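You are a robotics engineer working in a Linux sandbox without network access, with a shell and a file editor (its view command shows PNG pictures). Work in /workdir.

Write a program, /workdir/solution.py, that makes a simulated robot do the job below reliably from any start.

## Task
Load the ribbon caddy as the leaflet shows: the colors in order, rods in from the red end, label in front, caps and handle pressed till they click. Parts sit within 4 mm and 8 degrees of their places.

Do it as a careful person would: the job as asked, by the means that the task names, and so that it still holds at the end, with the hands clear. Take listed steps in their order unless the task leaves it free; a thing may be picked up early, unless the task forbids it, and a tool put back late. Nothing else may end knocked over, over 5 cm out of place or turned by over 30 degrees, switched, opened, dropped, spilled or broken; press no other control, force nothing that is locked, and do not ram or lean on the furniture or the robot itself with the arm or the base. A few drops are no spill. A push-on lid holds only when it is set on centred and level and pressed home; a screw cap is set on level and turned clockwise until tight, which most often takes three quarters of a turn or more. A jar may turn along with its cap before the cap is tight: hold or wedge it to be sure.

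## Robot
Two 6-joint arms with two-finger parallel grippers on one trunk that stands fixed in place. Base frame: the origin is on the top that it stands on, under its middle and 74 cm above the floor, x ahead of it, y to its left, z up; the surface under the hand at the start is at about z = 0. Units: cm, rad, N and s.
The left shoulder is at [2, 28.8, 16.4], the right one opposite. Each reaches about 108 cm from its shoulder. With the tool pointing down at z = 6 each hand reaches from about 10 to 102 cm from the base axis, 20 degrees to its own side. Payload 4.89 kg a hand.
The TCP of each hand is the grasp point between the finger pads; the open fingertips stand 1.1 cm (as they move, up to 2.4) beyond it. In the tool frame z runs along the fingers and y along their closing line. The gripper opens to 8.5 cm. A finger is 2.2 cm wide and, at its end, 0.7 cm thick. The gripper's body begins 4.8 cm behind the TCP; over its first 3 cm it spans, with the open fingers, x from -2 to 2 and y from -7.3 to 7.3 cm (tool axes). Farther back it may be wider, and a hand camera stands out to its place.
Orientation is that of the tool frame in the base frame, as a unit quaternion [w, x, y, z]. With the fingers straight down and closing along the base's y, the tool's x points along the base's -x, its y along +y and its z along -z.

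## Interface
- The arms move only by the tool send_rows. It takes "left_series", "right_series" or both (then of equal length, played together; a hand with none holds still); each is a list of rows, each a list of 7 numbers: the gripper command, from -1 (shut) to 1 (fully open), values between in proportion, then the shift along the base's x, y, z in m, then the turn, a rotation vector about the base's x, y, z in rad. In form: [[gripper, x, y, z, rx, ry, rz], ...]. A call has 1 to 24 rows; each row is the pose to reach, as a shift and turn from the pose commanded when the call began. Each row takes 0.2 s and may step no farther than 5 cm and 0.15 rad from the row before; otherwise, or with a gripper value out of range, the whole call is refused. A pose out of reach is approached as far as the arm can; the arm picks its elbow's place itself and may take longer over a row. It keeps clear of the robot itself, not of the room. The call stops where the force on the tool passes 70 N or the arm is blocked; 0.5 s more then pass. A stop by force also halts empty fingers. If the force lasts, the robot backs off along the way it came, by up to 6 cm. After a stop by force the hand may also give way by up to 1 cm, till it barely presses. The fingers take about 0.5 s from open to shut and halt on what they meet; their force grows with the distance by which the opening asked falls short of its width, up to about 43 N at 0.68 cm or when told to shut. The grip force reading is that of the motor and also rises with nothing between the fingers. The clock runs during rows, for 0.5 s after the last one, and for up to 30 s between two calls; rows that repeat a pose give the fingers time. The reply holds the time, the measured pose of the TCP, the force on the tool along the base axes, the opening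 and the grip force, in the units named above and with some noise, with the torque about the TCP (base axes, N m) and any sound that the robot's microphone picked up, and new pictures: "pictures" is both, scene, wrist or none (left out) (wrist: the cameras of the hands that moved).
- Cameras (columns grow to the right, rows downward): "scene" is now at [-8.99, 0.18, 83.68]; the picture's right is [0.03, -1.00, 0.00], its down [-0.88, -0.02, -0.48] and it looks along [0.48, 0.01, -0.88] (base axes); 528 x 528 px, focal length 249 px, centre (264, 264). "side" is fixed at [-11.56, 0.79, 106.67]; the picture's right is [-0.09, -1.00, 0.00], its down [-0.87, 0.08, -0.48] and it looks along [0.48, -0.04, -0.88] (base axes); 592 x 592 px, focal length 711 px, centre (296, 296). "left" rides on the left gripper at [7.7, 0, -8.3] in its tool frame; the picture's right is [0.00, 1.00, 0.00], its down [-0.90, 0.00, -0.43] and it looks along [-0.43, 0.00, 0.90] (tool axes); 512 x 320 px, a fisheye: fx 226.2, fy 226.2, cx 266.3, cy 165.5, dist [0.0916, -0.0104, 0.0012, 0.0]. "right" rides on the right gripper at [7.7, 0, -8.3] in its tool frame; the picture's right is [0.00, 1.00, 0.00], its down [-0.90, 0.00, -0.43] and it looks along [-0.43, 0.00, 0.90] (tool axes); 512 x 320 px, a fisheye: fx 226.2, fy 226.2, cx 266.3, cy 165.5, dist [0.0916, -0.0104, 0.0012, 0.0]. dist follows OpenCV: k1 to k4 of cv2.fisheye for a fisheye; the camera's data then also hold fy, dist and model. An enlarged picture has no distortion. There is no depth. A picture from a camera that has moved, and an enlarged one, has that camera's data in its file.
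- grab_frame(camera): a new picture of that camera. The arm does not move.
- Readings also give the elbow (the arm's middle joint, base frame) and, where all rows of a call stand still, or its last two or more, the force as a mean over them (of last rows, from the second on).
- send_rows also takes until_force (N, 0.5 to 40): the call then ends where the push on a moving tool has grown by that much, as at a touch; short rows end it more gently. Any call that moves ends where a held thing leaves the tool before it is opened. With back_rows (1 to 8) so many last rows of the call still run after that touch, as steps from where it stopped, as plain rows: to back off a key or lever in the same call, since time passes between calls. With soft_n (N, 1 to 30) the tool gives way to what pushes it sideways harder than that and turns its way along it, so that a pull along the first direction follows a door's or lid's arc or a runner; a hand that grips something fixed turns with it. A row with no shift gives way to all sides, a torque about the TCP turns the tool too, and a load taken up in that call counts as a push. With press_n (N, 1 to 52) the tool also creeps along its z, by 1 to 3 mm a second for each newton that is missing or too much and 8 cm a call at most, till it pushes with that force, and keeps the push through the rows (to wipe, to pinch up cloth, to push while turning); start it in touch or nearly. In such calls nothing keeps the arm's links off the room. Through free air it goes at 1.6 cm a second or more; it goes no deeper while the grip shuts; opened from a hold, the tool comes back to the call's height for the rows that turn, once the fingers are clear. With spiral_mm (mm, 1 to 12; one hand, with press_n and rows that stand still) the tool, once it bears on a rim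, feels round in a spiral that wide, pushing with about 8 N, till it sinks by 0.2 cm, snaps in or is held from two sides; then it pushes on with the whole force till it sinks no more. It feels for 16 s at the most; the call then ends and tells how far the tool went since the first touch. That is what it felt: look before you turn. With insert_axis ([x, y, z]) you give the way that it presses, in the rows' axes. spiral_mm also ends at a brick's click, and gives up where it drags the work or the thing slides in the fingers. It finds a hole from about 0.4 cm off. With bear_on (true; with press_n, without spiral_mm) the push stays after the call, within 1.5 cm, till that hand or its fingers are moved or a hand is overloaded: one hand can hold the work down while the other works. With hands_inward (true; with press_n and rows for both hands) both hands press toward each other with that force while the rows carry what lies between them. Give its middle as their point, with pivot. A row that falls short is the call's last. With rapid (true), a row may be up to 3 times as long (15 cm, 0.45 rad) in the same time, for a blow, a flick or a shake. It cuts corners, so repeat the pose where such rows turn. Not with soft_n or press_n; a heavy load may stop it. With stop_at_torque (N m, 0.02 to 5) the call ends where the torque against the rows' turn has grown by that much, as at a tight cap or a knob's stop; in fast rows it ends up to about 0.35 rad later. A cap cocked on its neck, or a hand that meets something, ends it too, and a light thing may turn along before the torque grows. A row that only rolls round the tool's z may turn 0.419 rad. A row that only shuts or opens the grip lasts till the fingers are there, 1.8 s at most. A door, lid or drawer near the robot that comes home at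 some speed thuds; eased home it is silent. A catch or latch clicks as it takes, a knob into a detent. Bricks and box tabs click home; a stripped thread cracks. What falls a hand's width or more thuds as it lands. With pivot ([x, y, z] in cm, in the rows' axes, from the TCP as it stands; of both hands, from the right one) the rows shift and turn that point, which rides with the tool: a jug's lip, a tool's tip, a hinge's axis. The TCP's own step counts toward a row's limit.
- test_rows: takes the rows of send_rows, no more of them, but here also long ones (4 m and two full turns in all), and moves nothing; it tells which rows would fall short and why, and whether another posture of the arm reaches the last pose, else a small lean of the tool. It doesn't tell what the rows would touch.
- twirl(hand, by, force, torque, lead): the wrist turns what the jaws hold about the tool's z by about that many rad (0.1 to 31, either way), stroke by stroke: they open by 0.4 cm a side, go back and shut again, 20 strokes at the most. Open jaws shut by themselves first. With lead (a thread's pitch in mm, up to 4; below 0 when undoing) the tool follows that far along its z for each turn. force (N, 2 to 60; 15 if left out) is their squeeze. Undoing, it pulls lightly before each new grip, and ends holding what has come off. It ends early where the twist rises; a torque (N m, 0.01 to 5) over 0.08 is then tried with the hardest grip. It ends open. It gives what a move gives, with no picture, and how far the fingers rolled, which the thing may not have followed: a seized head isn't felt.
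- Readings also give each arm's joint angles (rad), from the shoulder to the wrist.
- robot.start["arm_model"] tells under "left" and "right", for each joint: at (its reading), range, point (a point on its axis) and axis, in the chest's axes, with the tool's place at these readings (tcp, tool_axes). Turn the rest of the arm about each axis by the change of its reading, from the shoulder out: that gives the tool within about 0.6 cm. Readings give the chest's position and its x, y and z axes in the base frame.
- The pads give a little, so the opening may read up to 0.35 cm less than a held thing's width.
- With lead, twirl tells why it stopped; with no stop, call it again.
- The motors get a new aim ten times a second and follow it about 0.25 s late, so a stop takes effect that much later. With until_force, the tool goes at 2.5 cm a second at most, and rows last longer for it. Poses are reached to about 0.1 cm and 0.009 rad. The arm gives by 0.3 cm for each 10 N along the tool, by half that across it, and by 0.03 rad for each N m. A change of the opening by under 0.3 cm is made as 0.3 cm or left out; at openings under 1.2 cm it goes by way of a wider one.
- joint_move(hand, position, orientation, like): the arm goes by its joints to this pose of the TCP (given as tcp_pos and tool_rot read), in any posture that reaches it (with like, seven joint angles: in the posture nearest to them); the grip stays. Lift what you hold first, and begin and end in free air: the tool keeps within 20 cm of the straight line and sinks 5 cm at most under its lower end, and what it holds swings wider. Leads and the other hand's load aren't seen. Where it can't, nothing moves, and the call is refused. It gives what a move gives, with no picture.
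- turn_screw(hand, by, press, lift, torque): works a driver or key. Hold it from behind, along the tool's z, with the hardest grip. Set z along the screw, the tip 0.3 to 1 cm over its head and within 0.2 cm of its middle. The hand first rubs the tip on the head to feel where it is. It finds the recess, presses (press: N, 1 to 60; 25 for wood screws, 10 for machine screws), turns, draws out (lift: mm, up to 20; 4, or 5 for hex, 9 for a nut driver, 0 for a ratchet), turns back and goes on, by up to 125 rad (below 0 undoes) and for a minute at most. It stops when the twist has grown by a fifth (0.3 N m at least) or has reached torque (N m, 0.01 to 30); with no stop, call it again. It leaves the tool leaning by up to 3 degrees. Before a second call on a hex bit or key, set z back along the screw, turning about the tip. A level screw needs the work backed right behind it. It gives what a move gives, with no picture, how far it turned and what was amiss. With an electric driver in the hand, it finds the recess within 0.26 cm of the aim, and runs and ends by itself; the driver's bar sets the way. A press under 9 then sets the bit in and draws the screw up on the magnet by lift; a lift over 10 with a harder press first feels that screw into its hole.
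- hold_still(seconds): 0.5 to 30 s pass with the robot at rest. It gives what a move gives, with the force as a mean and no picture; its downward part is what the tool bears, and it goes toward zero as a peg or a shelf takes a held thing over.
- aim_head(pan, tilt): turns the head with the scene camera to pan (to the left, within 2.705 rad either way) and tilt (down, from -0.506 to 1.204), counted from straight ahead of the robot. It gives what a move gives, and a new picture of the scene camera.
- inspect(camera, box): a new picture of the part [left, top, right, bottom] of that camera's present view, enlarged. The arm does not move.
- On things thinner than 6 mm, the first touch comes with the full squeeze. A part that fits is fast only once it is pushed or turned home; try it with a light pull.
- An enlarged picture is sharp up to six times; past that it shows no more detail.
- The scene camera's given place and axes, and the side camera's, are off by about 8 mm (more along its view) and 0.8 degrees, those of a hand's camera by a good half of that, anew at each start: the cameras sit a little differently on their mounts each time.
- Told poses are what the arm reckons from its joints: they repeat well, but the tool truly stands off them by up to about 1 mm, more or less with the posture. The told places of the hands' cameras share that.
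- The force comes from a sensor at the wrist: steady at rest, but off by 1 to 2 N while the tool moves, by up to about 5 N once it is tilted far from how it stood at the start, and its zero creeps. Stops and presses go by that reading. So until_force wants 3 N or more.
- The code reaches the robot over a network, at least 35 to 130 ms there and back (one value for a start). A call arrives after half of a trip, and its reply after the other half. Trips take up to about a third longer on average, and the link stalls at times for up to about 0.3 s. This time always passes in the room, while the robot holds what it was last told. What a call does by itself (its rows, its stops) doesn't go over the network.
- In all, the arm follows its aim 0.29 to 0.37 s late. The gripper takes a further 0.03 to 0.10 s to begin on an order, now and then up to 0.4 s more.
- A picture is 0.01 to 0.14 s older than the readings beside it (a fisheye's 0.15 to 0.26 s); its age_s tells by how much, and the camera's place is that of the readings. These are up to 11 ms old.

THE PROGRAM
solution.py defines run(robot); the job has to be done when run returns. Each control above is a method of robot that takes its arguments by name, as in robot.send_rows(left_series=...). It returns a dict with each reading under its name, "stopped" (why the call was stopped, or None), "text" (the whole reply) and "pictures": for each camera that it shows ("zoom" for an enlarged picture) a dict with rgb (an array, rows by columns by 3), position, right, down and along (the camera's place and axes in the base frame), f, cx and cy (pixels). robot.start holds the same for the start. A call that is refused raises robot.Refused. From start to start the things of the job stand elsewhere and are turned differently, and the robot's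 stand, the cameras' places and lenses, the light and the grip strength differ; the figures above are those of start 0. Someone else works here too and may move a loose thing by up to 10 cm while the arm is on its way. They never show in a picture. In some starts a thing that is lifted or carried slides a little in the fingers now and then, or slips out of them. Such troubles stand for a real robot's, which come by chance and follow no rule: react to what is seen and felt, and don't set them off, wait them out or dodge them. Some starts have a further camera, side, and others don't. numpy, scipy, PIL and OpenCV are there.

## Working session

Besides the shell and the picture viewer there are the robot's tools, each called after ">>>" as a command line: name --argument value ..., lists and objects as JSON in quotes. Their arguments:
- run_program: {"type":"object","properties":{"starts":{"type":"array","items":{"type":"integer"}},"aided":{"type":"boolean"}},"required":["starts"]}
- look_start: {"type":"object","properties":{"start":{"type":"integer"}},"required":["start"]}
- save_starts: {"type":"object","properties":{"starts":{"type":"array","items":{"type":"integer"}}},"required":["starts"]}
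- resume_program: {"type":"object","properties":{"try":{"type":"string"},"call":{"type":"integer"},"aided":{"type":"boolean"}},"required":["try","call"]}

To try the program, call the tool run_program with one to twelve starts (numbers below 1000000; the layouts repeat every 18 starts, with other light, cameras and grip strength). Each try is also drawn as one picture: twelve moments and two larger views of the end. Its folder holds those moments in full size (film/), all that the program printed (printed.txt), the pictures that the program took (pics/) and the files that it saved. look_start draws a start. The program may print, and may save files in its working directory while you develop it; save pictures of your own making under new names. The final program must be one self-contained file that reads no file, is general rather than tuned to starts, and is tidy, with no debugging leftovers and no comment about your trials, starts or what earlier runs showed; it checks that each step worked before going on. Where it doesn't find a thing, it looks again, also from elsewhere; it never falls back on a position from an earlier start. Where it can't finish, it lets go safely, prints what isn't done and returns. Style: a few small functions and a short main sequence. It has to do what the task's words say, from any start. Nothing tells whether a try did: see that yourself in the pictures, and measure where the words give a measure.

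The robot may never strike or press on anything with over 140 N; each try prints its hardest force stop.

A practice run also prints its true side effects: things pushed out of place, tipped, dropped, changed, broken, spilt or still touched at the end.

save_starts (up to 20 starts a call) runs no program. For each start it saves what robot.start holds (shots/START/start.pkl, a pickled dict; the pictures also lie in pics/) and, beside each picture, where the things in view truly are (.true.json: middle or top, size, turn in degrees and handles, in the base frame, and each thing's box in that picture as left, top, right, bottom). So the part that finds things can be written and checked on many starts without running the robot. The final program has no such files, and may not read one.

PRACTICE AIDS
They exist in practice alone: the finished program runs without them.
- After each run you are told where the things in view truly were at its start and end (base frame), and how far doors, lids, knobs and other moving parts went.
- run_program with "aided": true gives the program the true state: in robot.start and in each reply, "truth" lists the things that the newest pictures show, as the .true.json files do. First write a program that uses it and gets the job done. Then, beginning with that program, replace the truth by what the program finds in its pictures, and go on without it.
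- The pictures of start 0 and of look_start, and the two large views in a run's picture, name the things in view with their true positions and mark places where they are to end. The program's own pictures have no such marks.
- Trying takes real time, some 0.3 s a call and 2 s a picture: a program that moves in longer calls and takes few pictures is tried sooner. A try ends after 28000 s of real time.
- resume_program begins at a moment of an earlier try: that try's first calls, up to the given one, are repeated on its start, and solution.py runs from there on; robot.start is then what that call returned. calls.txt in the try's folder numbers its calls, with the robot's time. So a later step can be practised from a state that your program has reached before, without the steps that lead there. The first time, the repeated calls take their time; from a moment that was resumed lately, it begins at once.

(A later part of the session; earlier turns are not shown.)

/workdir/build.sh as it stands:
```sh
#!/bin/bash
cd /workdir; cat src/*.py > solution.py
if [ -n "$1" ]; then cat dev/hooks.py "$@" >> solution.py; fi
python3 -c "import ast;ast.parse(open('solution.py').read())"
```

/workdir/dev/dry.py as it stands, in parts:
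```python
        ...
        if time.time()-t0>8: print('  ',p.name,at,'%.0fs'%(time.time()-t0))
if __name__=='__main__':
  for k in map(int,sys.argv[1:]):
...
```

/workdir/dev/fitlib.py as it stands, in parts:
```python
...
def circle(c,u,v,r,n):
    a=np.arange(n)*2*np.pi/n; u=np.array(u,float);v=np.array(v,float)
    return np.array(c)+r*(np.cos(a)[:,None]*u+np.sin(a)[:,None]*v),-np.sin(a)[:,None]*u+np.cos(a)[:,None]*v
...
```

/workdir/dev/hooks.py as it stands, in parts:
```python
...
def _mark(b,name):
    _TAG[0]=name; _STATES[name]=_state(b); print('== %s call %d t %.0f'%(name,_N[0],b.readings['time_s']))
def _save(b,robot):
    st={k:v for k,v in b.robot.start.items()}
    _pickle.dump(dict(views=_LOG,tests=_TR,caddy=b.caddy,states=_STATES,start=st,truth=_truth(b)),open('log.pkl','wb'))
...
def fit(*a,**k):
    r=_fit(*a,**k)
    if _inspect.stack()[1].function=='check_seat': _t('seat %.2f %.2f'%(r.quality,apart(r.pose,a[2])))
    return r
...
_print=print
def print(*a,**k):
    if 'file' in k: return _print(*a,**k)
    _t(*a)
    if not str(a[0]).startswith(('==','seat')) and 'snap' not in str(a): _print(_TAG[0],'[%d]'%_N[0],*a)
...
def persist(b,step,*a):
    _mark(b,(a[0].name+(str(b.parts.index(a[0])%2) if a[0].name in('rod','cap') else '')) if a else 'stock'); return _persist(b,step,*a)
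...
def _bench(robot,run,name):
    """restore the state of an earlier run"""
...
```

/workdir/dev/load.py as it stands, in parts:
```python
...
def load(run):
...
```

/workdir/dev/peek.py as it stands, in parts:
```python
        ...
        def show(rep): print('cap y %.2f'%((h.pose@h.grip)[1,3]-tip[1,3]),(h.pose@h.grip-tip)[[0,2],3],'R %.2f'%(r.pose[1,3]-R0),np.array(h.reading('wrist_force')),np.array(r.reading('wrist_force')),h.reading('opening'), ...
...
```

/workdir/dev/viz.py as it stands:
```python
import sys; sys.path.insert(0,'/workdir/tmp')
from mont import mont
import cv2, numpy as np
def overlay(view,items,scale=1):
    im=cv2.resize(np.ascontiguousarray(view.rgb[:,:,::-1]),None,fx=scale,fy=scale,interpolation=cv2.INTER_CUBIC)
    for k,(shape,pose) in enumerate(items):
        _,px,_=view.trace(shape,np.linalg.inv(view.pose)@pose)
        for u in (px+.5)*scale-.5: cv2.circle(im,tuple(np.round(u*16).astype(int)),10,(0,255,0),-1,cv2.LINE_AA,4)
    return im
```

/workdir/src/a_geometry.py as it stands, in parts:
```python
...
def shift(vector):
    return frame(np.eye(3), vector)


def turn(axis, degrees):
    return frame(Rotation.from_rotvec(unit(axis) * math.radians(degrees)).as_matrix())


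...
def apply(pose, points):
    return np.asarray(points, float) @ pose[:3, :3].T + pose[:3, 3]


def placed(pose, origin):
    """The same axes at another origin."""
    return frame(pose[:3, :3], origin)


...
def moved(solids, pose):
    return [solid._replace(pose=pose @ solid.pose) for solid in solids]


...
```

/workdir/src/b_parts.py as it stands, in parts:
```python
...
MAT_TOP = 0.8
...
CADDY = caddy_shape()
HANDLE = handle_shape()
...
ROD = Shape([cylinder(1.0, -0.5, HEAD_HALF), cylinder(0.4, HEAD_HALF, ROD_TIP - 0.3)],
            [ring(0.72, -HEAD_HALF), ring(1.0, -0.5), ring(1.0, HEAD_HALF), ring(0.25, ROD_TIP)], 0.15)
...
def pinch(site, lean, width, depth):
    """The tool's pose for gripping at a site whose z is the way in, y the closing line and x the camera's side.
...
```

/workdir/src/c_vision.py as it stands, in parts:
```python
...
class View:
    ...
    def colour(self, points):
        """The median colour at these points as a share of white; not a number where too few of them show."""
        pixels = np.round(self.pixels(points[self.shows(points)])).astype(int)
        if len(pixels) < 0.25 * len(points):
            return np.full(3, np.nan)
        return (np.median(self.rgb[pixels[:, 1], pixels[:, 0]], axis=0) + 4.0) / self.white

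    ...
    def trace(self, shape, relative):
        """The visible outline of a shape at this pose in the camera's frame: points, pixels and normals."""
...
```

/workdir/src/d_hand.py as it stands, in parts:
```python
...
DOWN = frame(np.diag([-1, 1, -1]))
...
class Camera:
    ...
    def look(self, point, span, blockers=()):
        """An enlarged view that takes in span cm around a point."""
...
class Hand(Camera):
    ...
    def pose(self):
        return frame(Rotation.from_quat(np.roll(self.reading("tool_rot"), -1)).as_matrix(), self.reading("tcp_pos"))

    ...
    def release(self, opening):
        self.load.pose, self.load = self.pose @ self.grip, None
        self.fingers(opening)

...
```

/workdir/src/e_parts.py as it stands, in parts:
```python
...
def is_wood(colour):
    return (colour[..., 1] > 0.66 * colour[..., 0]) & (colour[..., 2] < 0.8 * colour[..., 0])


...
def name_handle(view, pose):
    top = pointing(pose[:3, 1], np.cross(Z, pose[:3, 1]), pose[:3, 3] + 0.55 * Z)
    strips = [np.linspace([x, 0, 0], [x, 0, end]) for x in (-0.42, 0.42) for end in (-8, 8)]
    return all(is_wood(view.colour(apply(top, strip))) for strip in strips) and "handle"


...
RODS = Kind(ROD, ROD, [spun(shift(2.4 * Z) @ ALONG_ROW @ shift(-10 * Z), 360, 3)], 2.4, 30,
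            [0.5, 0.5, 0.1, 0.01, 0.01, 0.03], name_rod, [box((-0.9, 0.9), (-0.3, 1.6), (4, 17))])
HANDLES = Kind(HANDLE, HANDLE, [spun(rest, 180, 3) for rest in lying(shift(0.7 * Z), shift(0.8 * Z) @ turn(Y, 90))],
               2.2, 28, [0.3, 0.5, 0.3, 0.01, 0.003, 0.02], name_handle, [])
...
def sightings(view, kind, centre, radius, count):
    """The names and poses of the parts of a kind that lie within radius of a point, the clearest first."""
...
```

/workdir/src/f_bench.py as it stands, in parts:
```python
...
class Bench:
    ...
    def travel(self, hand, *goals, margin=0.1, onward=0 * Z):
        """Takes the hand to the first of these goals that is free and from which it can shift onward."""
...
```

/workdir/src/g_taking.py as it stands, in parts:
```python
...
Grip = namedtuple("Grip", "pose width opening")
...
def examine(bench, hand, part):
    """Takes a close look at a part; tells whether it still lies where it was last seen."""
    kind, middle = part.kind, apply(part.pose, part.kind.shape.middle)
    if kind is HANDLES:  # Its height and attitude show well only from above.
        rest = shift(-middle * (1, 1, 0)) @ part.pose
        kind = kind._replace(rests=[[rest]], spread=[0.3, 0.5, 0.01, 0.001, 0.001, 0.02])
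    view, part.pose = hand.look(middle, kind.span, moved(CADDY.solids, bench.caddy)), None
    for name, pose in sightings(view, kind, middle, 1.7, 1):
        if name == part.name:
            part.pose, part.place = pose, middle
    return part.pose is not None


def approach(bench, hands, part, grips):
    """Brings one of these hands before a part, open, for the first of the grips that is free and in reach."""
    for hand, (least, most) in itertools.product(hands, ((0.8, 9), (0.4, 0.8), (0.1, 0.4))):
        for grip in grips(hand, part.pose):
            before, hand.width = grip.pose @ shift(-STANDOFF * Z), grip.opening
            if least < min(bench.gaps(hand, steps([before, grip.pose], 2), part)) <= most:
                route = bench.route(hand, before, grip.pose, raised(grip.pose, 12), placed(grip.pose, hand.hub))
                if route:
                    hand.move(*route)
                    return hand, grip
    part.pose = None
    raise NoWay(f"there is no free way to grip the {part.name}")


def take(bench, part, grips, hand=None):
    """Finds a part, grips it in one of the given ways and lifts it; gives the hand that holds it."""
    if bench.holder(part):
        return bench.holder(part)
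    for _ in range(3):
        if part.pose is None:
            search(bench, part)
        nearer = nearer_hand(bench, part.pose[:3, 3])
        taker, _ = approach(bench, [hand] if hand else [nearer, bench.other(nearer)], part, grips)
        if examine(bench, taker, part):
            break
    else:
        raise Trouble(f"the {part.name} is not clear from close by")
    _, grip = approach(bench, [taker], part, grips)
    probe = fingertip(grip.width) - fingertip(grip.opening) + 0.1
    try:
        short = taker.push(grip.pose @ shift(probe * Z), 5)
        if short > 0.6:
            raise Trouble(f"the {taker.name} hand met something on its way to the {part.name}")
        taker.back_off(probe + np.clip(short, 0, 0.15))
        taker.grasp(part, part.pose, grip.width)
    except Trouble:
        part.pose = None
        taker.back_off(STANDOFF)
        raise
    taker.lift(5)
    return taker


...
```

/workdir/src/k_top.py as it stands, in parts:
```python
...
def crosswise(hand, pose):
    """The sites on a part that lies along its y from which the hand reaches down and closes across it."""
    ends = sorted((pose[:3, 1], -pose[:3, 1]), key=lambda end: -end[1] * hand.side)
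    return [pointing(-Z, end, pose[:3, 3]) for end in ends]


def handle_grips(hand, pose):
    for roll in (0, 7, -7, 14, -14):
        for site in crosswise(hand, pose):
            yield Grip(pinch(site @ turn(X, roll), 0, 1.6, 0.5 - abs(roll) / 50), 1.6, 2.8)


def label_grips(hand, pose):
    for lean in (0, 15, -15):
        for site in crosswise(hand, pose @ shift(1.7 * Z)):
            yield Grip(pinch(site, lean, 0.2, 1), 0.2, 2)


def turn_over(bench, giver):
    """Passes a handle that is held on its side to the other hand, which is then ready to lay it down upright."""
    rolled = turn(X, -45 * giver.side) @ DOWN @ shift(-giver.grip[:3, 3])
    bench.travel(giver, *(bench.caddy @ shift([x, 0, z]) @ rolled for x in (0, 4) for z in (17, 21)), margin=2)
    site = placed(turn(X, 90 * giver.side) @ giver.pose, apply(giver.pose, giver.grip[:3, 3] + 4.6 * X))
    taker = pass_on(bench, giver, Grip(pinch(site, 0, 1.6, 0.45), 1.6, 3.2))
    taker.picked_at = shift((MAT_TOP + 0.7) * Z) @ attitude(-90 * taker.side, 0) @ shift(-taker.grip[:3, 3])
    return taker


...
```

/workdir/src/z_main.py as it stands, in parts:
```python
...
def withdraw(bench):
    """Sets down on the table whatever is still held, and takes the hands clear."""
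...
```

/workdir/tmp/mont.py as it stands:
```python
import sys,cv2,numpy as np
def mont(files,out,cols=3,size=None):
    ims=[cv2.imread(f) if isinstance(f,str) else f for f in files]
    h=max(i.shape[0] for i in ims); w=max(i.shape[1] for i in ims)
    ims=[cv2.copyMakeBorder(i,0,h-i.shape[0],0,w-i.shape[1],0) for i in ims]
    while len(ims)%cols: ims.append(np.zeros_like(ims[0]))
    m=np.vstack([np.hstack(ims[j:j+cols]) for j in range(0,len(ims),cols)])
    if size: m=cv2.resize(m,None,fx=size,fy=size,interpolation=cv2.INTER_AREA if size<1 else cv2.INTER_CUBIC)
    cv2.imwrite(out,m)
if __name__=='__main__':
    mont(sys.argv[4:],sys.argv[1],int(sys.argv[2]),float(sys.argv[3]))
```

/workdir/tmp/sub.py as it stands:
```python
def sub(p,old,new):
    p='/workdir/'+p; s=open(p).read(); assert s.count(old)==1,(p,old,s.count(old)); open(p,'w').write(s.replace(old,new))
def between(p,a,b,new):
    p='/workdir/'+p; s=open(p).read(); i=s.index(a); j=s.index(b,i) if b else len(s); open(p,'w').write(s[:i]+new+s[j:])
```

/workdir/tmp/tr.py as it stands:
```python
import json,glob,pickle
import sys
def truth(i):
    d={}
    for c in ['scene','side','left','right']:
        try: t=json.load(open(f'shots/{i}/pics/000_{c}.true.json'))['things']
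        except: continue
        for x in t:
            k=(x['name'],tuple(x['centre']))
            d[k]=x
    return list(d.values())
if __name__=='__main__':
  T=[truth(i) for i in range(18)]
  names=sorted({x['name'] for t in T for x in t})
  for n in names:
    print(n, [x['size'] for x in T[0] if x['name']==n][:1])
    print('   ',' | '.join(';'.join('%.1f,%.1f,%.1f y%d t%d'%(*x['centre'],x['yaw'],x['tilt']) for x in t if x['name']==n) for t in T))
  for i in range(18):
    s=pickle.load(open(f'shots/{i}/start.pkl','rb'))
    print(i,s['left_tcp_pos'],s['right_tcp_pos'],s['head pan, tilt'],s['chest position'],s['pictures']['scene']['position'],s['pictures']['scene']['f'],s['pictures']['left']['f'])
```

View /workdir/tmp/a.png

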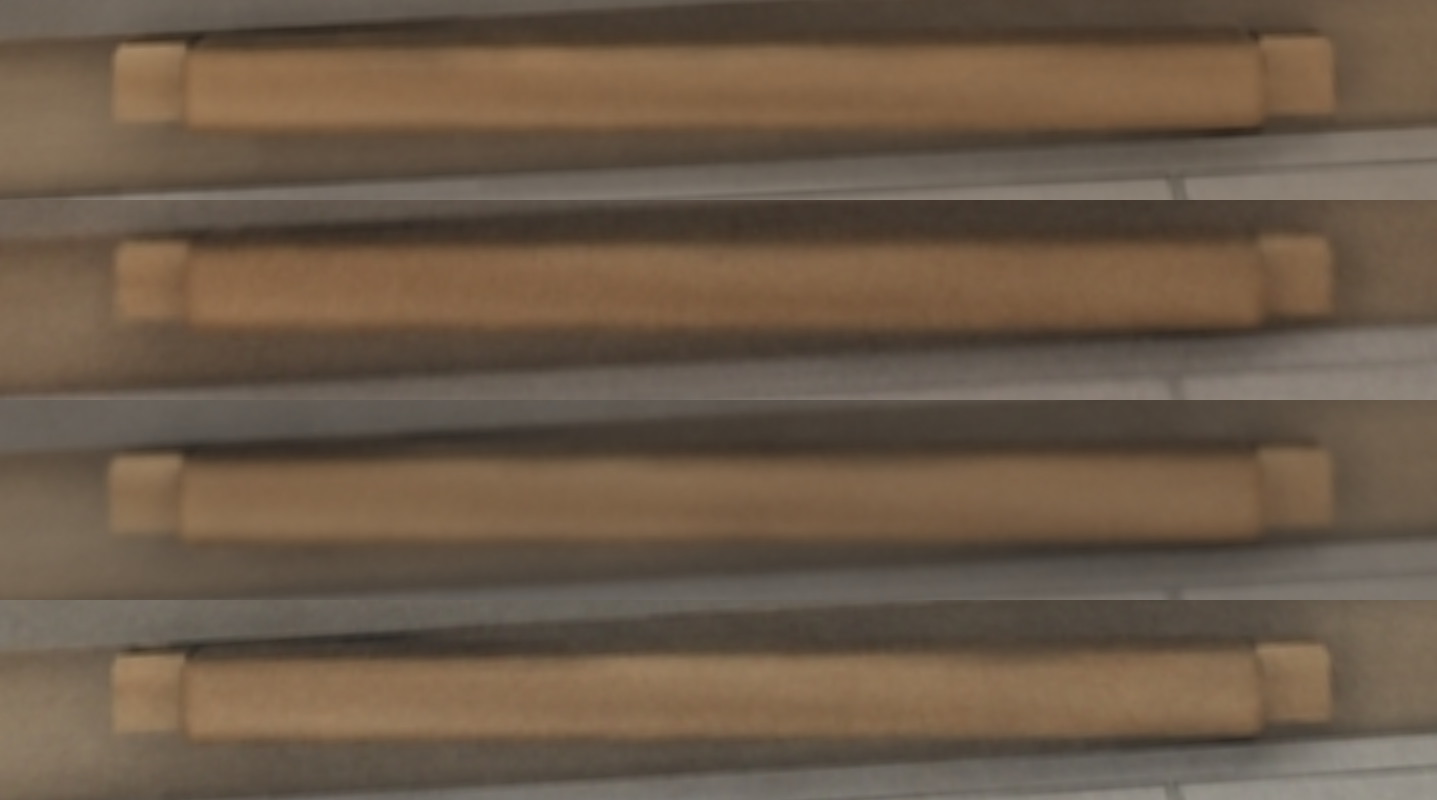

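```bash
cd /workdir && python3 - <<'E'
exec(open('/workdir/tmp/sub.py').read())
p='src/k_top.py'
between(p,'def handle_grips','def label_grips','''def handle_grips(hand, pose):
    """The ways to take the handle, the fingertips above the mat: by its middle or, in a tight spot, near an end."""
    for offset, opening, rolls in ((0, 2.8, (0, 7, -7, 14, -14)), (6.5, 2, (0, 3, -3))):
        for roll, site in itertools.product(rolls, crosswise(hand, pose)):
            depth = pose[2, 3] - MAT_TOP - 0.1 - abs(roll) / 35
            yield Grip(pinch(site @ shift(-offset * X) @ turn(X, roll), 0, 1.6, depth), 1.6, opening)


''')
sub(p,'''    rolled = turn(X, -45 * giver.side) @ DOWN @ shift(-giver.grip[:3, 3])
    bench.travel(giver, *(bench.caddy @ shift([x, 0, z]) @ rolled for x in (0, 4) for z in (17, 21)), margin=2)
    site = placed(turn(X, 90 * giver.side) @ giver.pose, apply(giver.pose, giver.grip[:3, 3] + 4.6 * X))
''','''    rolled = turn(X, -45 * giver.side) @ DOWN
    bench.travel(giver, *(bench.caddy @ shift([x, 0, z]) @ rolled for x in (4, 8) for z in (18, 22)), margin=2)
    site = placed(turn(X, 90 * giver.side) @ giver.pose, apply(giver.pose, [5.5, 0, giver.grip[2, 3]]))
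''')
E
cat dev/fake.py | head -60; sed -i 's/14\.5/14.55/' dev/fake.py; LATE=1 timeout 500 python3 dev/dry.py 13
```

```text
# kinematic stand-in for planner tests
class Fake:
    def __init__(s,k):
        s.start=pickle.load(open(f'/workdir/shots/{k}/start.pkl','rb')); s.r={a:b for a,b in s.start.items()}; s.r['stopped']=None
        ch=frame(np.transpose(s.r['chest axes']),s.r['chest position']); s.arms={h:Arm(s.r['arm_model'][h],ch) for h in('left','right')}; s.n=0
    def test_rows(s,**k): s.n+=1; return {'text':'every row is in reach'}
    def send_rows(s,**k):
        if 'spiral_mm' in k: k={h:[[r[0],0,0,-.015,0,0,0] for r in k[h]] for h in k if 'series' in h}
        for h in ('left','right'):
            if h+'_series' not in k: continue
            A=s.arms[h]; q=np.array(s.r[h+'_joint angles']); P=frame(Rotation.from_quat(np.roll(s.r[h+'_tool_rot'],-1)).as_matrix(),s.r[h+'_tcp_pos'])
            for row in k[h+'_series']:
                pose=placed(twist([0,0,0,*row[4:]])@P,P[:3,3]+100*np.array(row[1:4]))
                for _ in range(4):
                    tool,pt,ax=A.stance(q); miss=np.r_[(pose-tool)[:3,3]/30,rotvec(pose@inv(tool))]
                    q=np.clip(q+np.linalg.lstsq(np.hstack([np.cross(ax,tool[:3,3]-pt)/30,ax]).T,miss,rcond=1e-3)[0],*A.limits)
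            s.r[h+'_joint angles']=list(q); s.r[h+'_tcp_pos']=list(pose[:3,3]); s.r[h+'_tool_rot']=list(np.roll(Rotation.from_matrix(pose[:3,:3]).as_quat(),1)); s.r[h+'_opening']=(row[0]+1)*4.26
            s.r[h+'_elbow']=pt[3]
        return dict(s.r)
from tr import truth
def fake_bench(k):
    b=Bench(Fake(k)); T=truth(k)
    rod=max((t for t in T if 'headed' in t['name']),key=lambda t:t['centre'][0])['centre']
    b.caddy=shift([rod[0]+10.8,rod[1]+.25,0]); b.fixtures=WALLS+moved(LEAFLET.solids,shift([14.5,0,.5])@turn(Y,30))
    for h in b.hands: h.caddy=b.caddy
    return b,T

def restore(b,S):
    b.caddy=S['caddy']; b.fixtures=[Solid(*x) for x in S['fixtures']]
    for p,(a,c,d) in zip(b.parts,S['parts']): p.pose,p.place,p.seated=a,c,d
    for h,s in zip(b.hands,S['hands']):
        for k,v in s.items(): setattr(h,k,v if k!='load' or v is None else b.parts[v])
layout 13 [34.4  -7.65]
   set down handle
```

```bash
cd /workdir && grep == runs/036_start13/trace.txt runs/036_start31/trace.txt; cat > dev/lab1.py <<'E'
def run(robot):
    b=_bench(robot,'036_start13','handle'); _B[0]=b
    try:
        persist(b,seat_handle,b.handle)
        withdraw(b)
    finally: _mark(b,'end'); _save(b,robot); _print('clicks',b.clicks)
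E
./build.sh dev/lab1.py; tail -3 runs/036_start13/calls.txt | cut -c1-150
```

```text
runs/036_start13/trace.txt:[0] == stock call 0 t 0
runs/036_start13/trace.txt:[72] == handle call 72 t 133
runs/036_start13/trace.txt:[84] == end call 84 t 157
runs/036_start31/trace.txt:[0] == stock call 0 t 0
runs/036_start31/trace.txt:[72] == handle call 72 t 132
runs/036_start31/trace.txt:[84] == end call 84 t 158
82 152.9 s inspect
83 153.1 s test_rows
84 157.0 s send_rows
```

>>> resume_program --try "036_start13" --call 72 --aided true

```text
start 13: the program ran to its end; ended at 327 s after 127 calls; force stops 0; side effects: none; picture: runs/037_start13/film.png
truly, at the start (base frame, cm): purple satin reel middle [33.0, -24.7, 1.7], turned -90.0 degrees; blue satin reel middle [35.3, 8.5, 1.7], turned -171.0 degrees; green satin reel middle [17.4, -35.0, 1.5], turned -78.0 degrees; yellow satin reel middle [45.1, 10.7, 1.7], turned -95.0 degrees; black satin reel middle [42.0, -24.2, 1.7], turned -90.0 degrees; white satin reel middle [32.5, 16.3, 1.7], turned -21.0 degrees; pink satin reel middle [42.4, -40.5, 1.5], turned -63.0 degrees; red satin reel middle [44.1, 21.2, 1.7], turned -52.0 degrees; orange satin reel middle [40.6, -32.3, 1.7], turned 67.0 degrees; brown satin reel middle [17.0, 25.6, 1.3], turned 22.0 degrees; red headed rod middle [23.6, -7.9, 2.4], turned -180.0 degrees; red headed rod middle [20.0, -7.9, 2.4], turned -180.0 degrees; caddy label middle [23.0, -25.2, 2.8], turned -90.0 degrees; white rod cap middle [23.0, 7.3, 1.6], turned -90.0 degrees; white rod cap middle [23.0, 11.8, 1.6], turned -90.0 degrees; caddy handle middle [47.7, -8.2, 0.8], turned -93.0 degrees
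truly, at the end (base frame, cm): purple satin reel middle [33.0, -24.7, 1.7], turned -90.0 degrees; blue satin reel middle [35.3, 8.5, 1.7], turned -171.0 degrees; green satin reel middle [17.4, -35.0, 1.5], turned -78.0 degrees; yellow satin reel middle [45.1, 10.7, 1.7], turned -95.0 degrees; black satin reel middle [42.0, -24.2, 1.7], turned -90.0 degrees; white satin reel middle [38.0, 14.6, 1.7], turned -22.0 degrees; pink satin reel middle [42.4, -40.5, 1.5], turned -64.0 degrees; red satin reel middle [44.1, 21.2, 1.7], turned -52.0 degrees; orange satin reel middle [40.6, -32.3, 1.7], turned 67.0 degrees; brown satin reel middle [17.0, 25.6, 1.3], turned 21.0 degrees; red headed rod middle [23.6, -7.9, 2.4], turned -180.0 degrees; red headed rod middle [20.0, -7.9, 2.4], turned -180.0 degrees; caddy label middle [23.0, -25.2, 2.8], turned -90.0 degrees; white rod cap middle [23.0, 7.3, 1.6], turned -90.0 degrees; white rod cap middle [23.0, 11.8, 1.6], turned -90.0 degrees; caddy handle middle [34.5, -7.7, 10.7], turned -90.0 degrees
handle [77] Trying again: there is no free way to grip the handle.
handle [104] Trying again: the right hand missed the handle.
handle [121] Trying again: there is no free way to grip the handle.
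clicks 1
```

```bash
cd /workdir && cat runs/037_start13/trace.txt | cut -c1-160
```

```text
[72] == handle call 72 t 133
[77] caddy 0.81 [-0.03 -0.    0.  ] 0.01
[77] Trying again: there is no free way to grip the handle.
[84] caddy 0.83 [ 0.03 -0.01 -0.  ] 0.03
[91] caddy 0.81 [-0.01 -0.01  0.  ] -0.01
[100] push right take left 0.04 F [0.5 0.4 0.1]
[104] Trying again: the right hand missed the handle.
[111] caddy 0.83 [0.01 0.02 0.  ] 0.00
[118] caddy 0.82 [-0.01 -0.02  0.  ] -0.01
[121] Trying again: there is no free way to grip the handle.
[128] caddy 0.82 [0.01 0.03 0.  ] 0.00
[135] caddy 0.82 [ 0.02 -0.03  0.  ] 0.02
[144] push right take left 0.03 F [0.5 0.8 1.4]
[153] push left pass_on left -0.02 F [ 0.6  2.7 -0.8]
[159] push left set_down left 1.09 F [-0.4  0.1  0.7]
[167] push left take left 0.01 F [ 0.2 -0.4  0.3]
[176] load left moved [ 0.07 -0.05  0.17] [ 0.04 -0.46 -0.01] at [ 0.08 -0.05  1.99]
[178] push left feel_in left 0.06 F [-0.2  0.1 -0.2]
[191]   [191] sound [('heard', 'snap')]
[195] seat 0.67 0.04
[199] == end call 199 t 327
```

View /workdir/runs/037_start13/film.png

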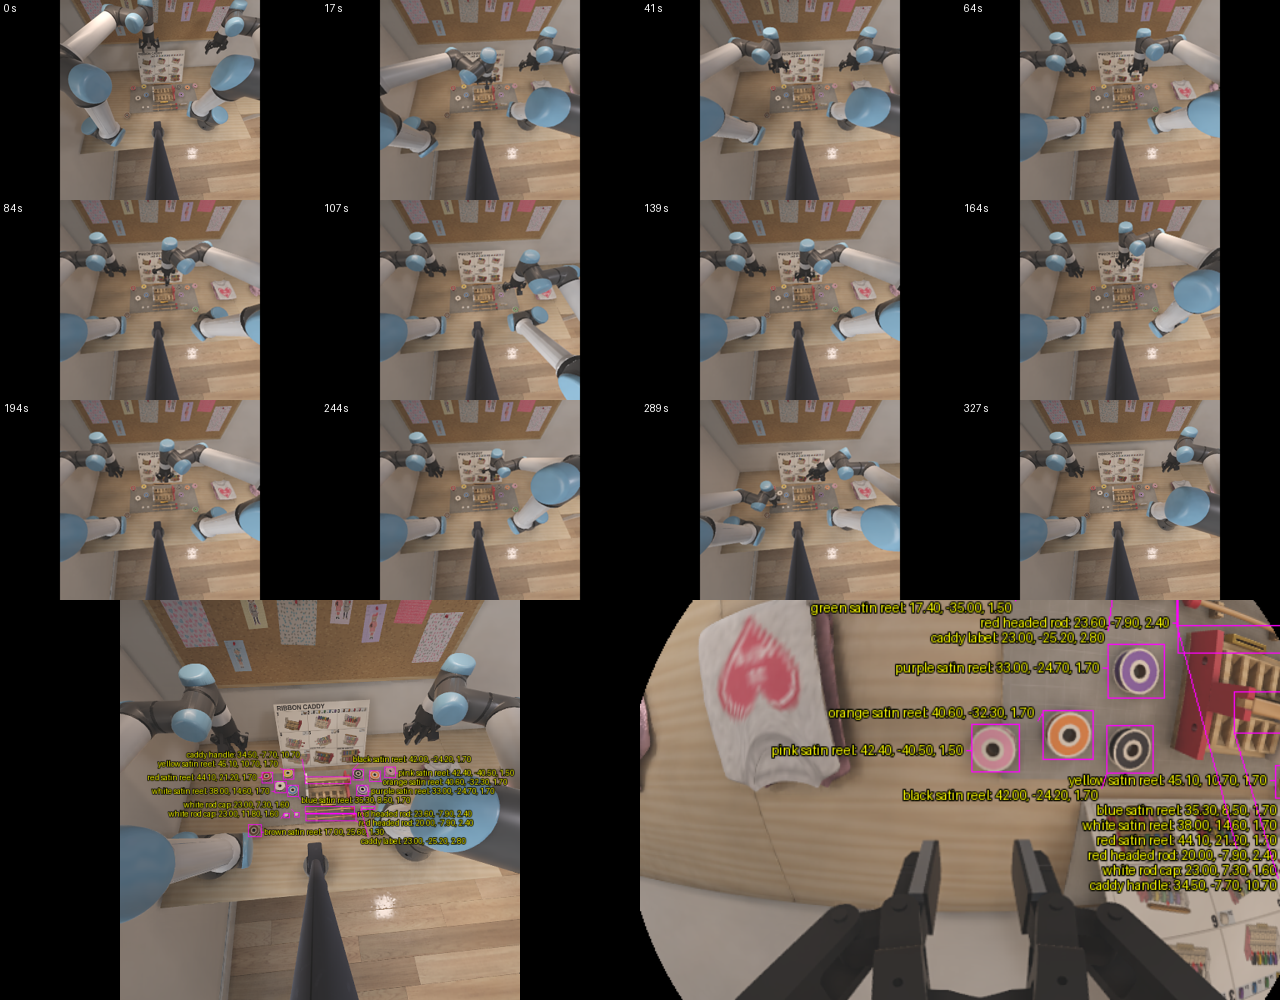

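```bash
cd /workdir && python3 - <<'E'
exec(open('/workdir/dev/load.py').read())
L=load('037_start13')
for i,d in enumerate(L['views']):
    T=[t for t in d['truth'] if 'handle' in t['name']]
    print(i,d['tag'],d['call'],d['cam'],d['openings'],d['tools'][d['cam']][:3,3],d['point'],T and (T[0]['centre'],T[0]['yaw'],T[0]['tilt']))
E
ls runs/037_start13 runs/037_start13/pics | head -30; sed -n 72,130p runs/037_start13/calls.txt | cut -c1-100 | tr '\n' ';'
```

```text
0 regard 77 right {'left': 8.52, 'right': 8.52} [35.86 -7.76 22.93] [34.392 -7.654  4.074] ([47.7, -8.2, 0.8], -93.0, 90)
1 regard 84 right {'left': 1.99, 'right': 1.99} [35.76 -7.65 22.94] [34.364 -7.655  4.074] ([47.7, -8.2, 0.8], -93.0, 90)
2 regard 91 right {'left': 1.99, 'right': 1.99} [35.9  -7.64 22.97] [34.393 -7.664  4.073] ([47.7, -8.2, 0.8], -93.0, 90)
3 regard 94 right {'left': 1.99, 'right': 1.99} [48.18 -8.24 24.79] [47.631 -8.176  2.   ] ([47.7, -8.2, 0.8], -93.0, 90)
4 examine 97 right {'left': 1.99, 'right': 2.81} [45.06 -8.   10.42] [47.505 -8.147  0.847] ([47.7, -8.2, 0.8], -93.0, 90)
5 regard 111 right {'left': 1.99, 'right': 2.81} [35.88 -7.69 22.94] [34.382 -7.673  4.074] ([48.0, -8.2, 0.8], -93.0, 90)
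6 regard 118 right {'left': 1.99, 'right': 2.81} [35.8  -7.72 23.01] [34.388 -7.652  4.074] ([48.0, -8.2, 0.8], -93.0, 90)
7 regard 121 right {'left': 1.99, 'right': 2.81} [48.05 -8.16 24.7 ] [47.505 -8.147  2.   ] ([48.0, -8.2, 0.8], -93.0, 90)
8 regard 128 right {'left': 1.99, 'right': 1.99} [35.83 -7.78 22.97] [34.376 -7.672  4.074] ([48.0, -8.2, 0.8], -93.0, 90)
9 regard 135 right {'left': 1.99, 'right': 1.99} [35.82 -7.62 22.95] [34.384 -7.647  4.074] ([48.0, -8.2, 0.8], -93.0, 90)
10 regard 138 right {'left': 1.99, 'right': 1.99} [48.26 -8.2  24.81] [47.676 -8.135  2.   ] ([48.0, -8.2, 0.8], -93.0, 90)
11 examine 141 right {'left': 1.99, 'right': 1.99} [ 46.76 -14.54  10.4 ] [47.725 -8.129  0.862] ([48.0, -8.2, 0.8], -93.0, 90)
12 examine 164 left {'left': 2.81, 'right': 3.4} [26.38 16.26 10.34] [26.402 16.308  1.588] ([26.4, 18.0, 1.5], -90.0, 0)
13 check_load 176 left {'left': 1.6, 'right': 3.4} [34.38 -7.64 16.46] [34.388 -7.627 14.636] ([34.4, -7.6, 14.6], -90.0, 0)
14 check_seat 195 left {'left': 3.0, 'right': 3.4} [34.48 -7.75 17.24] [34.42  -7.643 10.642] ([34.5, -7.7, 10.7], -90.0, 0)
runs/037_start13:
calls.txt
film
film.png
log.pkl
pics
printed.txt
solution.py
trace.txt

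runs/037_start13/pics:
097_zoom.json
097_zoom.png
105_zoom.json
105_zoom.png
113_zoom.json
113_zoom.png
117_zoom.json
117_zoom.png
120_zoom.json
120_zoom.png
137_zoom.json
137_zoom.png
144_zoom.json
144_zoom.png
148_zoom.json
148_zoom.png
156_zoom.json
156_zoom.png
164_zoom.json
72 133.4 s send_rows;73 133.5 s test_rows;74 135.3 s send_rows;75 135.5 s test_rows;76 139.4 s send_rows;77 139.4 s inspect;78 140.8 s test_rows;79 143.1 s send_rows;80 143.2 s test_rows;81 147.4 s send_rows;82 147.6 s test_rows;83 151.4 s send_rows;84 151.5 s inspect;85 151.9 s test_rows;86 155.8 s send_rows;87 155.8 s test_rows;88 157.7 s send_rows;89 157.8 s test_rows;90 161.7 s send_rows;91 161.8 s inspect;92 162.0 s test_rows;93 164.4 s send_rows;94 164.5 s inspect;95 168.5 s test_rows;96 172.6 s send_rows;97 172.7 s inspect;98 173.4 s test_rows;99 175.3 s send_rows;100 179.1 s send_rows;101 180.2 s send_rows;102 181.3 s send_rows;103 182.8 s send_rows;104 184.2 s send_rows;105 184.3 s test_rows;106 186.2 s send_rows;107 186.3 s test_rows;108 190.2 s send_rows;109 190.3 s test_rows;110 194.2 s send_rows;111 194.3 s inspect;112 194.5 s test_rows;113 198.3 s send_rows;114 198.4 s test_rows;115 200.3 s send_rows;116 200.4 s test_rows;117 204.3 s send_rows;118 204.3 s inspect;119 204.5 s test_rows;120 207.0 s send_rows;121 207.0 s inspect;122 211.4 s test_rows;123 213.3 s send_rows;124 213.4 s test_rows;125 217.2 s send_rows;126 217.4 s test_rows;127 221.2 s send_rows;128 221.3 s inspect;129 221.5 s test_rows;130 225.4 s send_rows;
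```

```bash
cd /workdir && cat dev/viz.py 2>/dev/null | head -30 || cat tmp/viz.py; python3 - <<'E'
exec(open('/workdir/dev/load.py').read())
L=load('037_start13'); ims=[]
for i in (3,4,7,10,11,12):
    d=L['views'][i]; v=d['view']; kind=HANDLES
    if d['tag']=='examine':
        rest=shift(d['point'][2]*Z)@turn(Z,-3 if i<12 else 0)@turn(Y,90 if i<12 else 0)
        kind=kind._replace(rests=[[rest]],spread=[0.3, 0.5, 0.01, 0.001, 0.001, 0.02])
    S=sightings(v,kind,d['point'],*((1.7,1) if d['tag']=='examine' else (12,6)))
    im=np.ascontiguousarray(v.rgb[...,::-1]).copy()
    for n,P in S:
        print(i,P[:3,3],P[2,2].round(1),fit(HANDLE,[v],P,[.001]*6,(2,)).quality)
        for p in v.trace(HANDLE,inv(v.pose)@P)[1]: cv2.circle(im,tuple(np.round(p).astype(int).tolist()),0,(0,255,0),-1)
    ims.append(cv2.resize(im,(520,520),interpolation=cv2.INTER_AREA))
cv2.imwrite('tmp/a.png',np.vstack([np.hstack(ims[:3]),np.hstack(ims[3:])]))
E
```

```text
import sys; sys.path.insert(0,'/workdir/tmp')
from mont import mont
import cv2, numpy as np
def overlay(view,items,scale=1):
    im=cv2.resize(np.ascontiguousarray(view.rgb[:,:,::-1]),None,fx=scale,fy=scale,interpolation=cv2.INTER_CUBIC)
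    for k,(shape,pose) in enumerate(items):
        _,px,_=view.trace(shape,np.linalg.inv(view.pose)@pose)
        for u in (px+.5)*scale-.5: cv2.circle(im,tuple(np.round(u*16).astype(int)),10,(0,255,0),-1,cv2.LINE_AA,4)
    return im
3 [47.505 -8.147  0.847] -0.0 0.5642715306248499
4 [47.504 -8.162  0.854] 0.0 0.49886456844464855
7 [47.676 -8.135  0.874] 0.0 0.5437274172187653
10 [47.725 -8.129  0.862] -0.0 0.5196251367005505
12 [26.346 17.923  1.587] 1.0 0.5203707561853814
```

View /workdir/tmp/a.png

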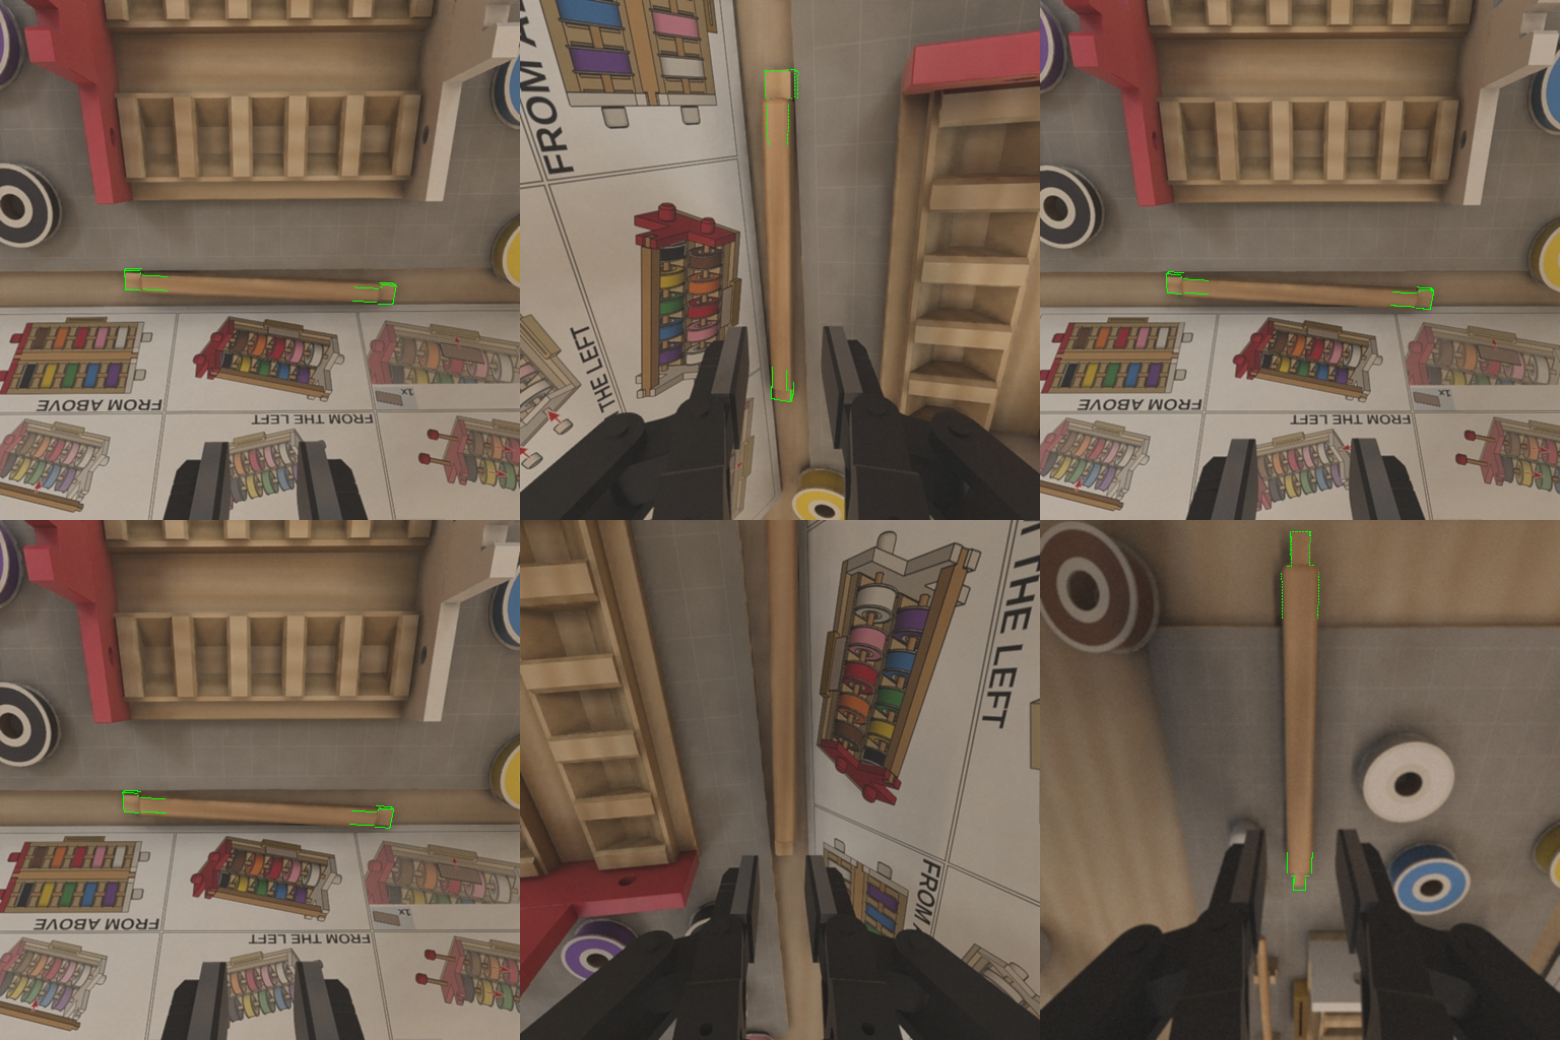

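```bash
cd /workdir && python3 - <<'E'
exec(open('/workdir/tmp/sub.py').read())
p='src/g_taking.py'
between(p,'    kind, middle = part.kind, apply(part.pose','def approach','''    middle = apply(part.pose, part.kind.shape.middle)
    view = hand.look(middle, part.kind.span, moved(CADDY.solids, bench.caddy))
    if part.kind is HANDLES:  # It is measured from farther off, where both its ends show.
        seen = [(name_handle(view, part.pose), part.pose)]
    else:
        seen = sightings(view, part.kind, middle, 1.7, 1)
    part.pose, part.place = next((pose for name, pose in seen if name == part.name), None), middle
    return part.pose is not None


''')
sub(p,"((0.8, 9), (0.4, 0.8), (0.1, 0.4))","((0.8, 9), (0.4, 0.8), (0.1, 0.4), (-0.3, 0.1))")
p='src/k_top.py'
between(p,'def handle_grips','def label_grips','''def handle_grips(hand, pose):
    """The ways to take the handle, the fingertips above the mat: by its middle or, in a tight spot, near an end."""
    middle_rolls = (0, 7, -7, 14, -14) if pose[2, 3] > MAT_TOP + 0.3 else (0,)
    for offset, opening, rolls in ((0, 2.8, middle_rolls), (6.5, 2.1, (0, 3, -3))):
        for roll, site in itertools.product(rolls, crosswise(hand, pose)):
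            depth = pose[2, 3] - MAT_TOP - 0.1 - abs(roll) / 35
            yield Grip(pinch(site @ shift(-offset * X) @ turn(X, roll), 0, 1.6, depth), 1.6, opening)


''')
sub(p,'''    for _ in range(3):
        hand = take(bench, handle, handle_grips)''','''    for _ in range(3):
        handle.pose = None
        hand = take(bench, handle, handle_grips)''')
sub('src/d_hand.py','''        self.load.pose, self.load = self.pose @ self.grip, None
''','''        part, self.load = self.load, None
        part.pose = self.pose @ self.grip
        part.place = apply(part.pose, part.kind.shape.middle)
''')
E
cat > tmp/ev_h.py <<'E'
exec(open('/workdir/dev/load.py').read())
import multiprocessing as mp,time
def one(run):
    L=load(run); out=[]
    for i,d in enumerate(L['views']):
        T=[t for t in d['truth'] if 'handle' in t['name']]
        if not T or T[0]['centre'][2]>3: continue
        t=T[0]; v=d['view']
        if d['tag']=='regard' and abs(d['point'][2]-2)<.3 and np.abs(np.subtract(t['centre'],d['point'])[:2]).max()<(6 if i%3 else 30):
            S=sightings(v,HANDLES,d['point'],12,6)
            out.append('%s v%d %s '%(run[4:],i,(t['centre']-d['point'])[:2].round(0))+' | '.join('%s %.1f q%.2f'%((P[:3,3]-t['centre']).round(2),P[2,2],fit(HANDLE,[v],P,[.001]*6,(2,)).quality) for n,P in S))
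        elif d['tag']=='examine' and 'handle' in d['step']:
            out.append('   examine %s'%name_handle(v,shift(t['centre'])@turn(Z,t['yaw']+90)))
    return out
if __name__=='__main__':
    for r in mp.Pool(2).map(one,sys.argv[1:]): print('\n'.join(r))
E
time python3 tmp/ev_h.py $(cd runs; ls -d 034_* 036_* 037_*)
```

```text
start10 v21 [0. 0.] [-0.02 -0.06 -0.12] 1.0 q0.59 | [ 0.32 -0.48 -1.54] 1.0 q0.58
   examine handle
start12 v21 [ 0. -0.] [-0.01  0.06 -0.15] 1.0 q0.59
start14 v21 [ 0. -0.] [ 0.05  0.09 -0.07] 1.0 q0.61
start14 v39 [  9. -20.] 
   examine handle
start16 v21 [ 0. -0.] [-0.01  0.01 -0.11] 1.0 q0.57
   examine handle
start17 v21 [ 0. -0.] [-0.02  0.03 -0.09] 1.0 q0.66
start19 v21 [ 0. -0.] [ 0.08  0.14 -0.09] 1.0 q0.65
   examine handle
start20 v21 [ 0. -0.] [ 0.13  0.01 -0.13] 1.0 q0.64
   examine handle
start21 v21 [ 0. -0.] [ 0.07  0.02 -0.09] 1.0 q0.65
start33 v21 [ 0. -0.] [-0.01  0.02 -0.03] 1.0 q0.61
start33 v60 [22. -0.] 
start33 v61 [ 0. -0.] [ 0.    0.01 -0.03] 1.0 q0.62
start33 v72 [-14.  28.] 
start33 v81 [-14.  28.] 
start33 v84 [-14.  28.] 
start36 v21 [ 0. -0.] [ 0.06  0.02 -0.11] 1.0 q0.64
start8 v21 [ 0. -0.] [-0.02  0.04 -0.07] 1.0 q0.62
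   examine handle
start9 v21 [ 0. -0.] [-0.02  0.06 -0.15] 1.0 q0.60
   examine handle
start13 v21 [ 3. -1.] [-0.07  0.02 -0.12] 1.0 q0.57
start13 v22 [ 1. -1.] [-0.1   0.08 -0.06] -0.0 q0.56
start13 v24 [ 1. -1.] [-0.11  0.08  0.05] -0.0 q0.56
start31 v21 [ 3. -1.] [ 0.13  0.04 -0.1 ] 1.0 q0.55
start31 v22 [ 1. -1.] [ 0.05  0.04 -0.  ] -0.0 q0.59
start31 v24 [ 1. -1.] [-0.08  0.02 -0.13] 1.0 q0.51
start13 v3 [ 0. -0.] [-0.2   0.05  0.05] -0.0 q0.56
   examine handle
start13 v7 [ 0. -0.] [-0.32  0.06  0.07] 0.0 q0.54
start13 v10 [ 0. -0.] [-0.27  0.07  0.06] -0.0 q0.52
   examine handle
   examine handle
real	0m55.883s
user	1m40.003s
sys	0m4.182s
```

```bash
cd /workdir && python3 - <<'E'
exec(open('/workdir/tmp/sub.py').read())
sub('src/e_parts.py','''    return all(is_wood(view.colour(apply(top, strip))) for strip in strips) and "handle"''','''    return pose[2, 3] > 0.48 and all(is_wood(view.colour(apply(top, strip))) for strip in strips) and "handle"''')
E
grep -n "def examine" -A12 src/g_taking.py; grep -n "def handle_grips" -A9 src/k_top.py; grep -n "def take_handle" -A15 src/k_top.py
cat > tmp/ev_r.py <<'E'
exec(open('/workdir/dev/load.py').read())
import multiprocessing as mp,time
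def one(run):
    L=load(run); out=[]
    for i,d in enumerate(L['views']):
        T=[t for t in d['truth'] if 'headed' in t['name'] and t['centre'][2]<3]
        if not T: continue
        v=d['view']; t=min(T,key=lambda t:norm(t['centre']-d['point']))
        if d['tag']=='regard' and abs(d['point'][2]-2)<.3 and np.abs(np.subtract(t['centre'],d['point'])[:2]).max()<6: S=sightings(v,RODS,d['point'],12,6)
        elif d['tag']=='examine' and 'rod' in d['step']: S=sightings(v,RODS,d['point'],1.7,1)
        else: continue
        out.append('v%d %s '%(i,d['tag'][:3])+' | '.join('%s q%.2f'%(min((apply(P,ROD.middle)-t['centre'] for t in T),key=norm).round(2),fit(ROD,[v],P,[.001]*6,(2,)).quality) for n,P in S))
    return run[4:]+' '+' ; '.join(out)
if __name__=='__main__':
    for r in mp.Pool(2).map(one,sys.argv[1:]): print(r)
E
time python3 tmp/ev_r.py $(cd runs; ls -d 034_* 036_*)
```

```text
47:def examine(bench, hand, part):
48-    """Takes a close look at a part; tells whether it still lies where it was last seen."""
49-    middle = apply(part.pose, part.kind.shape.middle)
50-    view = hand.look(middle, part.kind.span, moved(CADDY.solids, bench.caddy))
51-    if part.kind is HANDLES:  # It is measured from farther off, where both its ends show.
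52-        seen = [(name_handle(view, part.pose), part.pose)]
53-    else:
54-        seen = sightings(view, part.kind, middle, 1.7, 1)
55-    part.pose, part.place = next((pose for name, pose in seen if name == part.name), None), middle
56-    return part.pose is not None
57-
58-
59-def approach(bench, hands, part, grips):
9:def handle_grips(hand, pose):
10-    """The ways to take the handle, the fingertips above the mat: by its middle or, in a tight spot, near an end."""
11-    middle_rolls = (0, 7, -7, 14, -14) if pose[2, 3] > MAT_TOP + 0.3 else (0,)
12-    for offset, opening, rolls in ((0, 2.8, middle_rolls), (6.5, 2.1, (0, 3, -3))):
13-        for roll, site in itertools.product(rolls, crosswise(hand, pose)):
14-            depth = pose[2, 3] - MAT_TOP - 0.1 - abs(roll) / 35
15-            yield Grip(pinch(site @ shift(-offset * X) @ turn(X, roll), 0, 1.6, depth), 1.6, opening)
16-
17-
18-def label_grips(hand, pose):
34:def take_handle(bench, handle):
35-    """Takes the handle from straight above. Where it can't be had so, it first goes to a free spot."""
36-    for _ in range(3):
37-        handle.pose = None
38-        hand = take(bench, handle, handle_grips)
39-        if hand.fingers(0) < 1.5:
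40-            hand = turn_over(bench, hand)
41-        elif angle(hand.picked_at[:3, 2], -Z) < 3 and abs(hand.grip[0, 3]) < 1:
42-            hand.grip = pointing(-Z, Y, hand.grip[:3, 3])
43-            return hand
44-        set_down(bench, hand, elsewhere=True)
45-    raise Trouble("the handle does not lie right")
46-
47-
48-def bring_over(bench, hand, spot):
49-    """Brings the held part above its opening at a spot of the caddy; gives its seat."""
start10 v20 reg [-0.04 -0.11 -0.  ] q0.76 | [-0.04 -0.1  -0.02] q0.72 ; v75 exa [-0.06  0.19 -0.21] q0.73 ; v81 exa [-0.1   0.24 -0.37] q0.72
start12 v20 reg [ 0.01 -0.06 -0.17] q0.80 | [-0.04 -0.03 -0.06] q0.79 ; v75 exa [-0.05  0.22 -0.19] q0.76
start14 v20 reg [ 0.1   0.   -0.16] q0.82 | [ 0.14 -0.01 -0.14] q0.74 ; v76 exa [ 0.03  0.33 -0.23] q0.75 ; v82 exa [ 0.02  0.24 -0.58] q0.86
start16 v20 reg [-0.01 -0.    0.01] q0.82 | [ 0.01 -0.02 -0.03] q0.77 ; v73 exa [-0.01  0.27 -0.15] q0.71 ; v80 exa [-0.03  0.2  -0.58] q0.82
start17 v20 reg [-0.03 -0.05 -0.01] q0.77 | [-0.04 -0.05  0.07] q0.72 ; v73 exa [-0.07  0.24 -0.22] q0.77 ; v79 exa [-0.06  0.19 -0.63] q0.84
start19 v20 reg [ 0.05  0.07 -0.09] q0.73 | [ 0.05  0.08 -0.03] q0.72 ; v77 exa [-0.    0.34 -0.21] q0.75 ; v85 exa [-0.01  0.39 -0.33] q0.87
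start20 v20 reg [ 0.1  -0.08 -0.12] q0.77 | [ 0.12 -0.09 -0.09] q0.74 ; v73 exa [ 0.02  0.26 -0.25] q0.72 ; v79 exa [ 0.02  0.32 -0.33] q0.84
start21 v20 reg [ 0.09 -0.08 -0.23] q0.76
start33 v20 reg [ 0.01 -0.13 -0.25] q0.71 | [ 0.06 -0.12 -0.19] q0.70 ; v60 reg [ 0.02 -0.12 -0.26] q0.78 | [ 0.   -0.06  0.02] q0.70 ; v106 exa [-0.02  0.27 -0.11] q0.68 ; v113 exa [-0.13  0.25 -0.52] q0.76
start36 v20 reg [ 0.02 -0.12 -0.24] q0.71 | [-0.01 -0.13 -0.23] q0.64 ; v76 exa [ 0.    0.21 -0.15] q0.81
start8 v20 reg [ 0.03 -0.04 -0.11] q0.77 | [ 0.05 -0.05 -0.09] q0.65 ; v73 exa [-0.07  0.33 -0.25] q0.69 ; v79 exa [-0.12  0.17 -0.6 ] q0.81
start9 v20 reg [-0.04 -0.04 -0.06] q0.68 | [-0.02 -0.05 -0.07] q0.68 ; v73 exa [-0.02  0.19 -0.02] q0.80 ; v80 exa [-0.06  0.33 -0.26] q0.75
start13 v20 reg [-0.11 -0.03 -0.05] q0.74 | [-0.09 -0.04 -0.17] q0.73
start31 v20 reg [ 0.06 -0.06 -0.11] q0.73 | [ 0.09 -0.07 -0.08] q0.67
real	0m30.722s
user	0m52.455s
sys	0m3.582s
```

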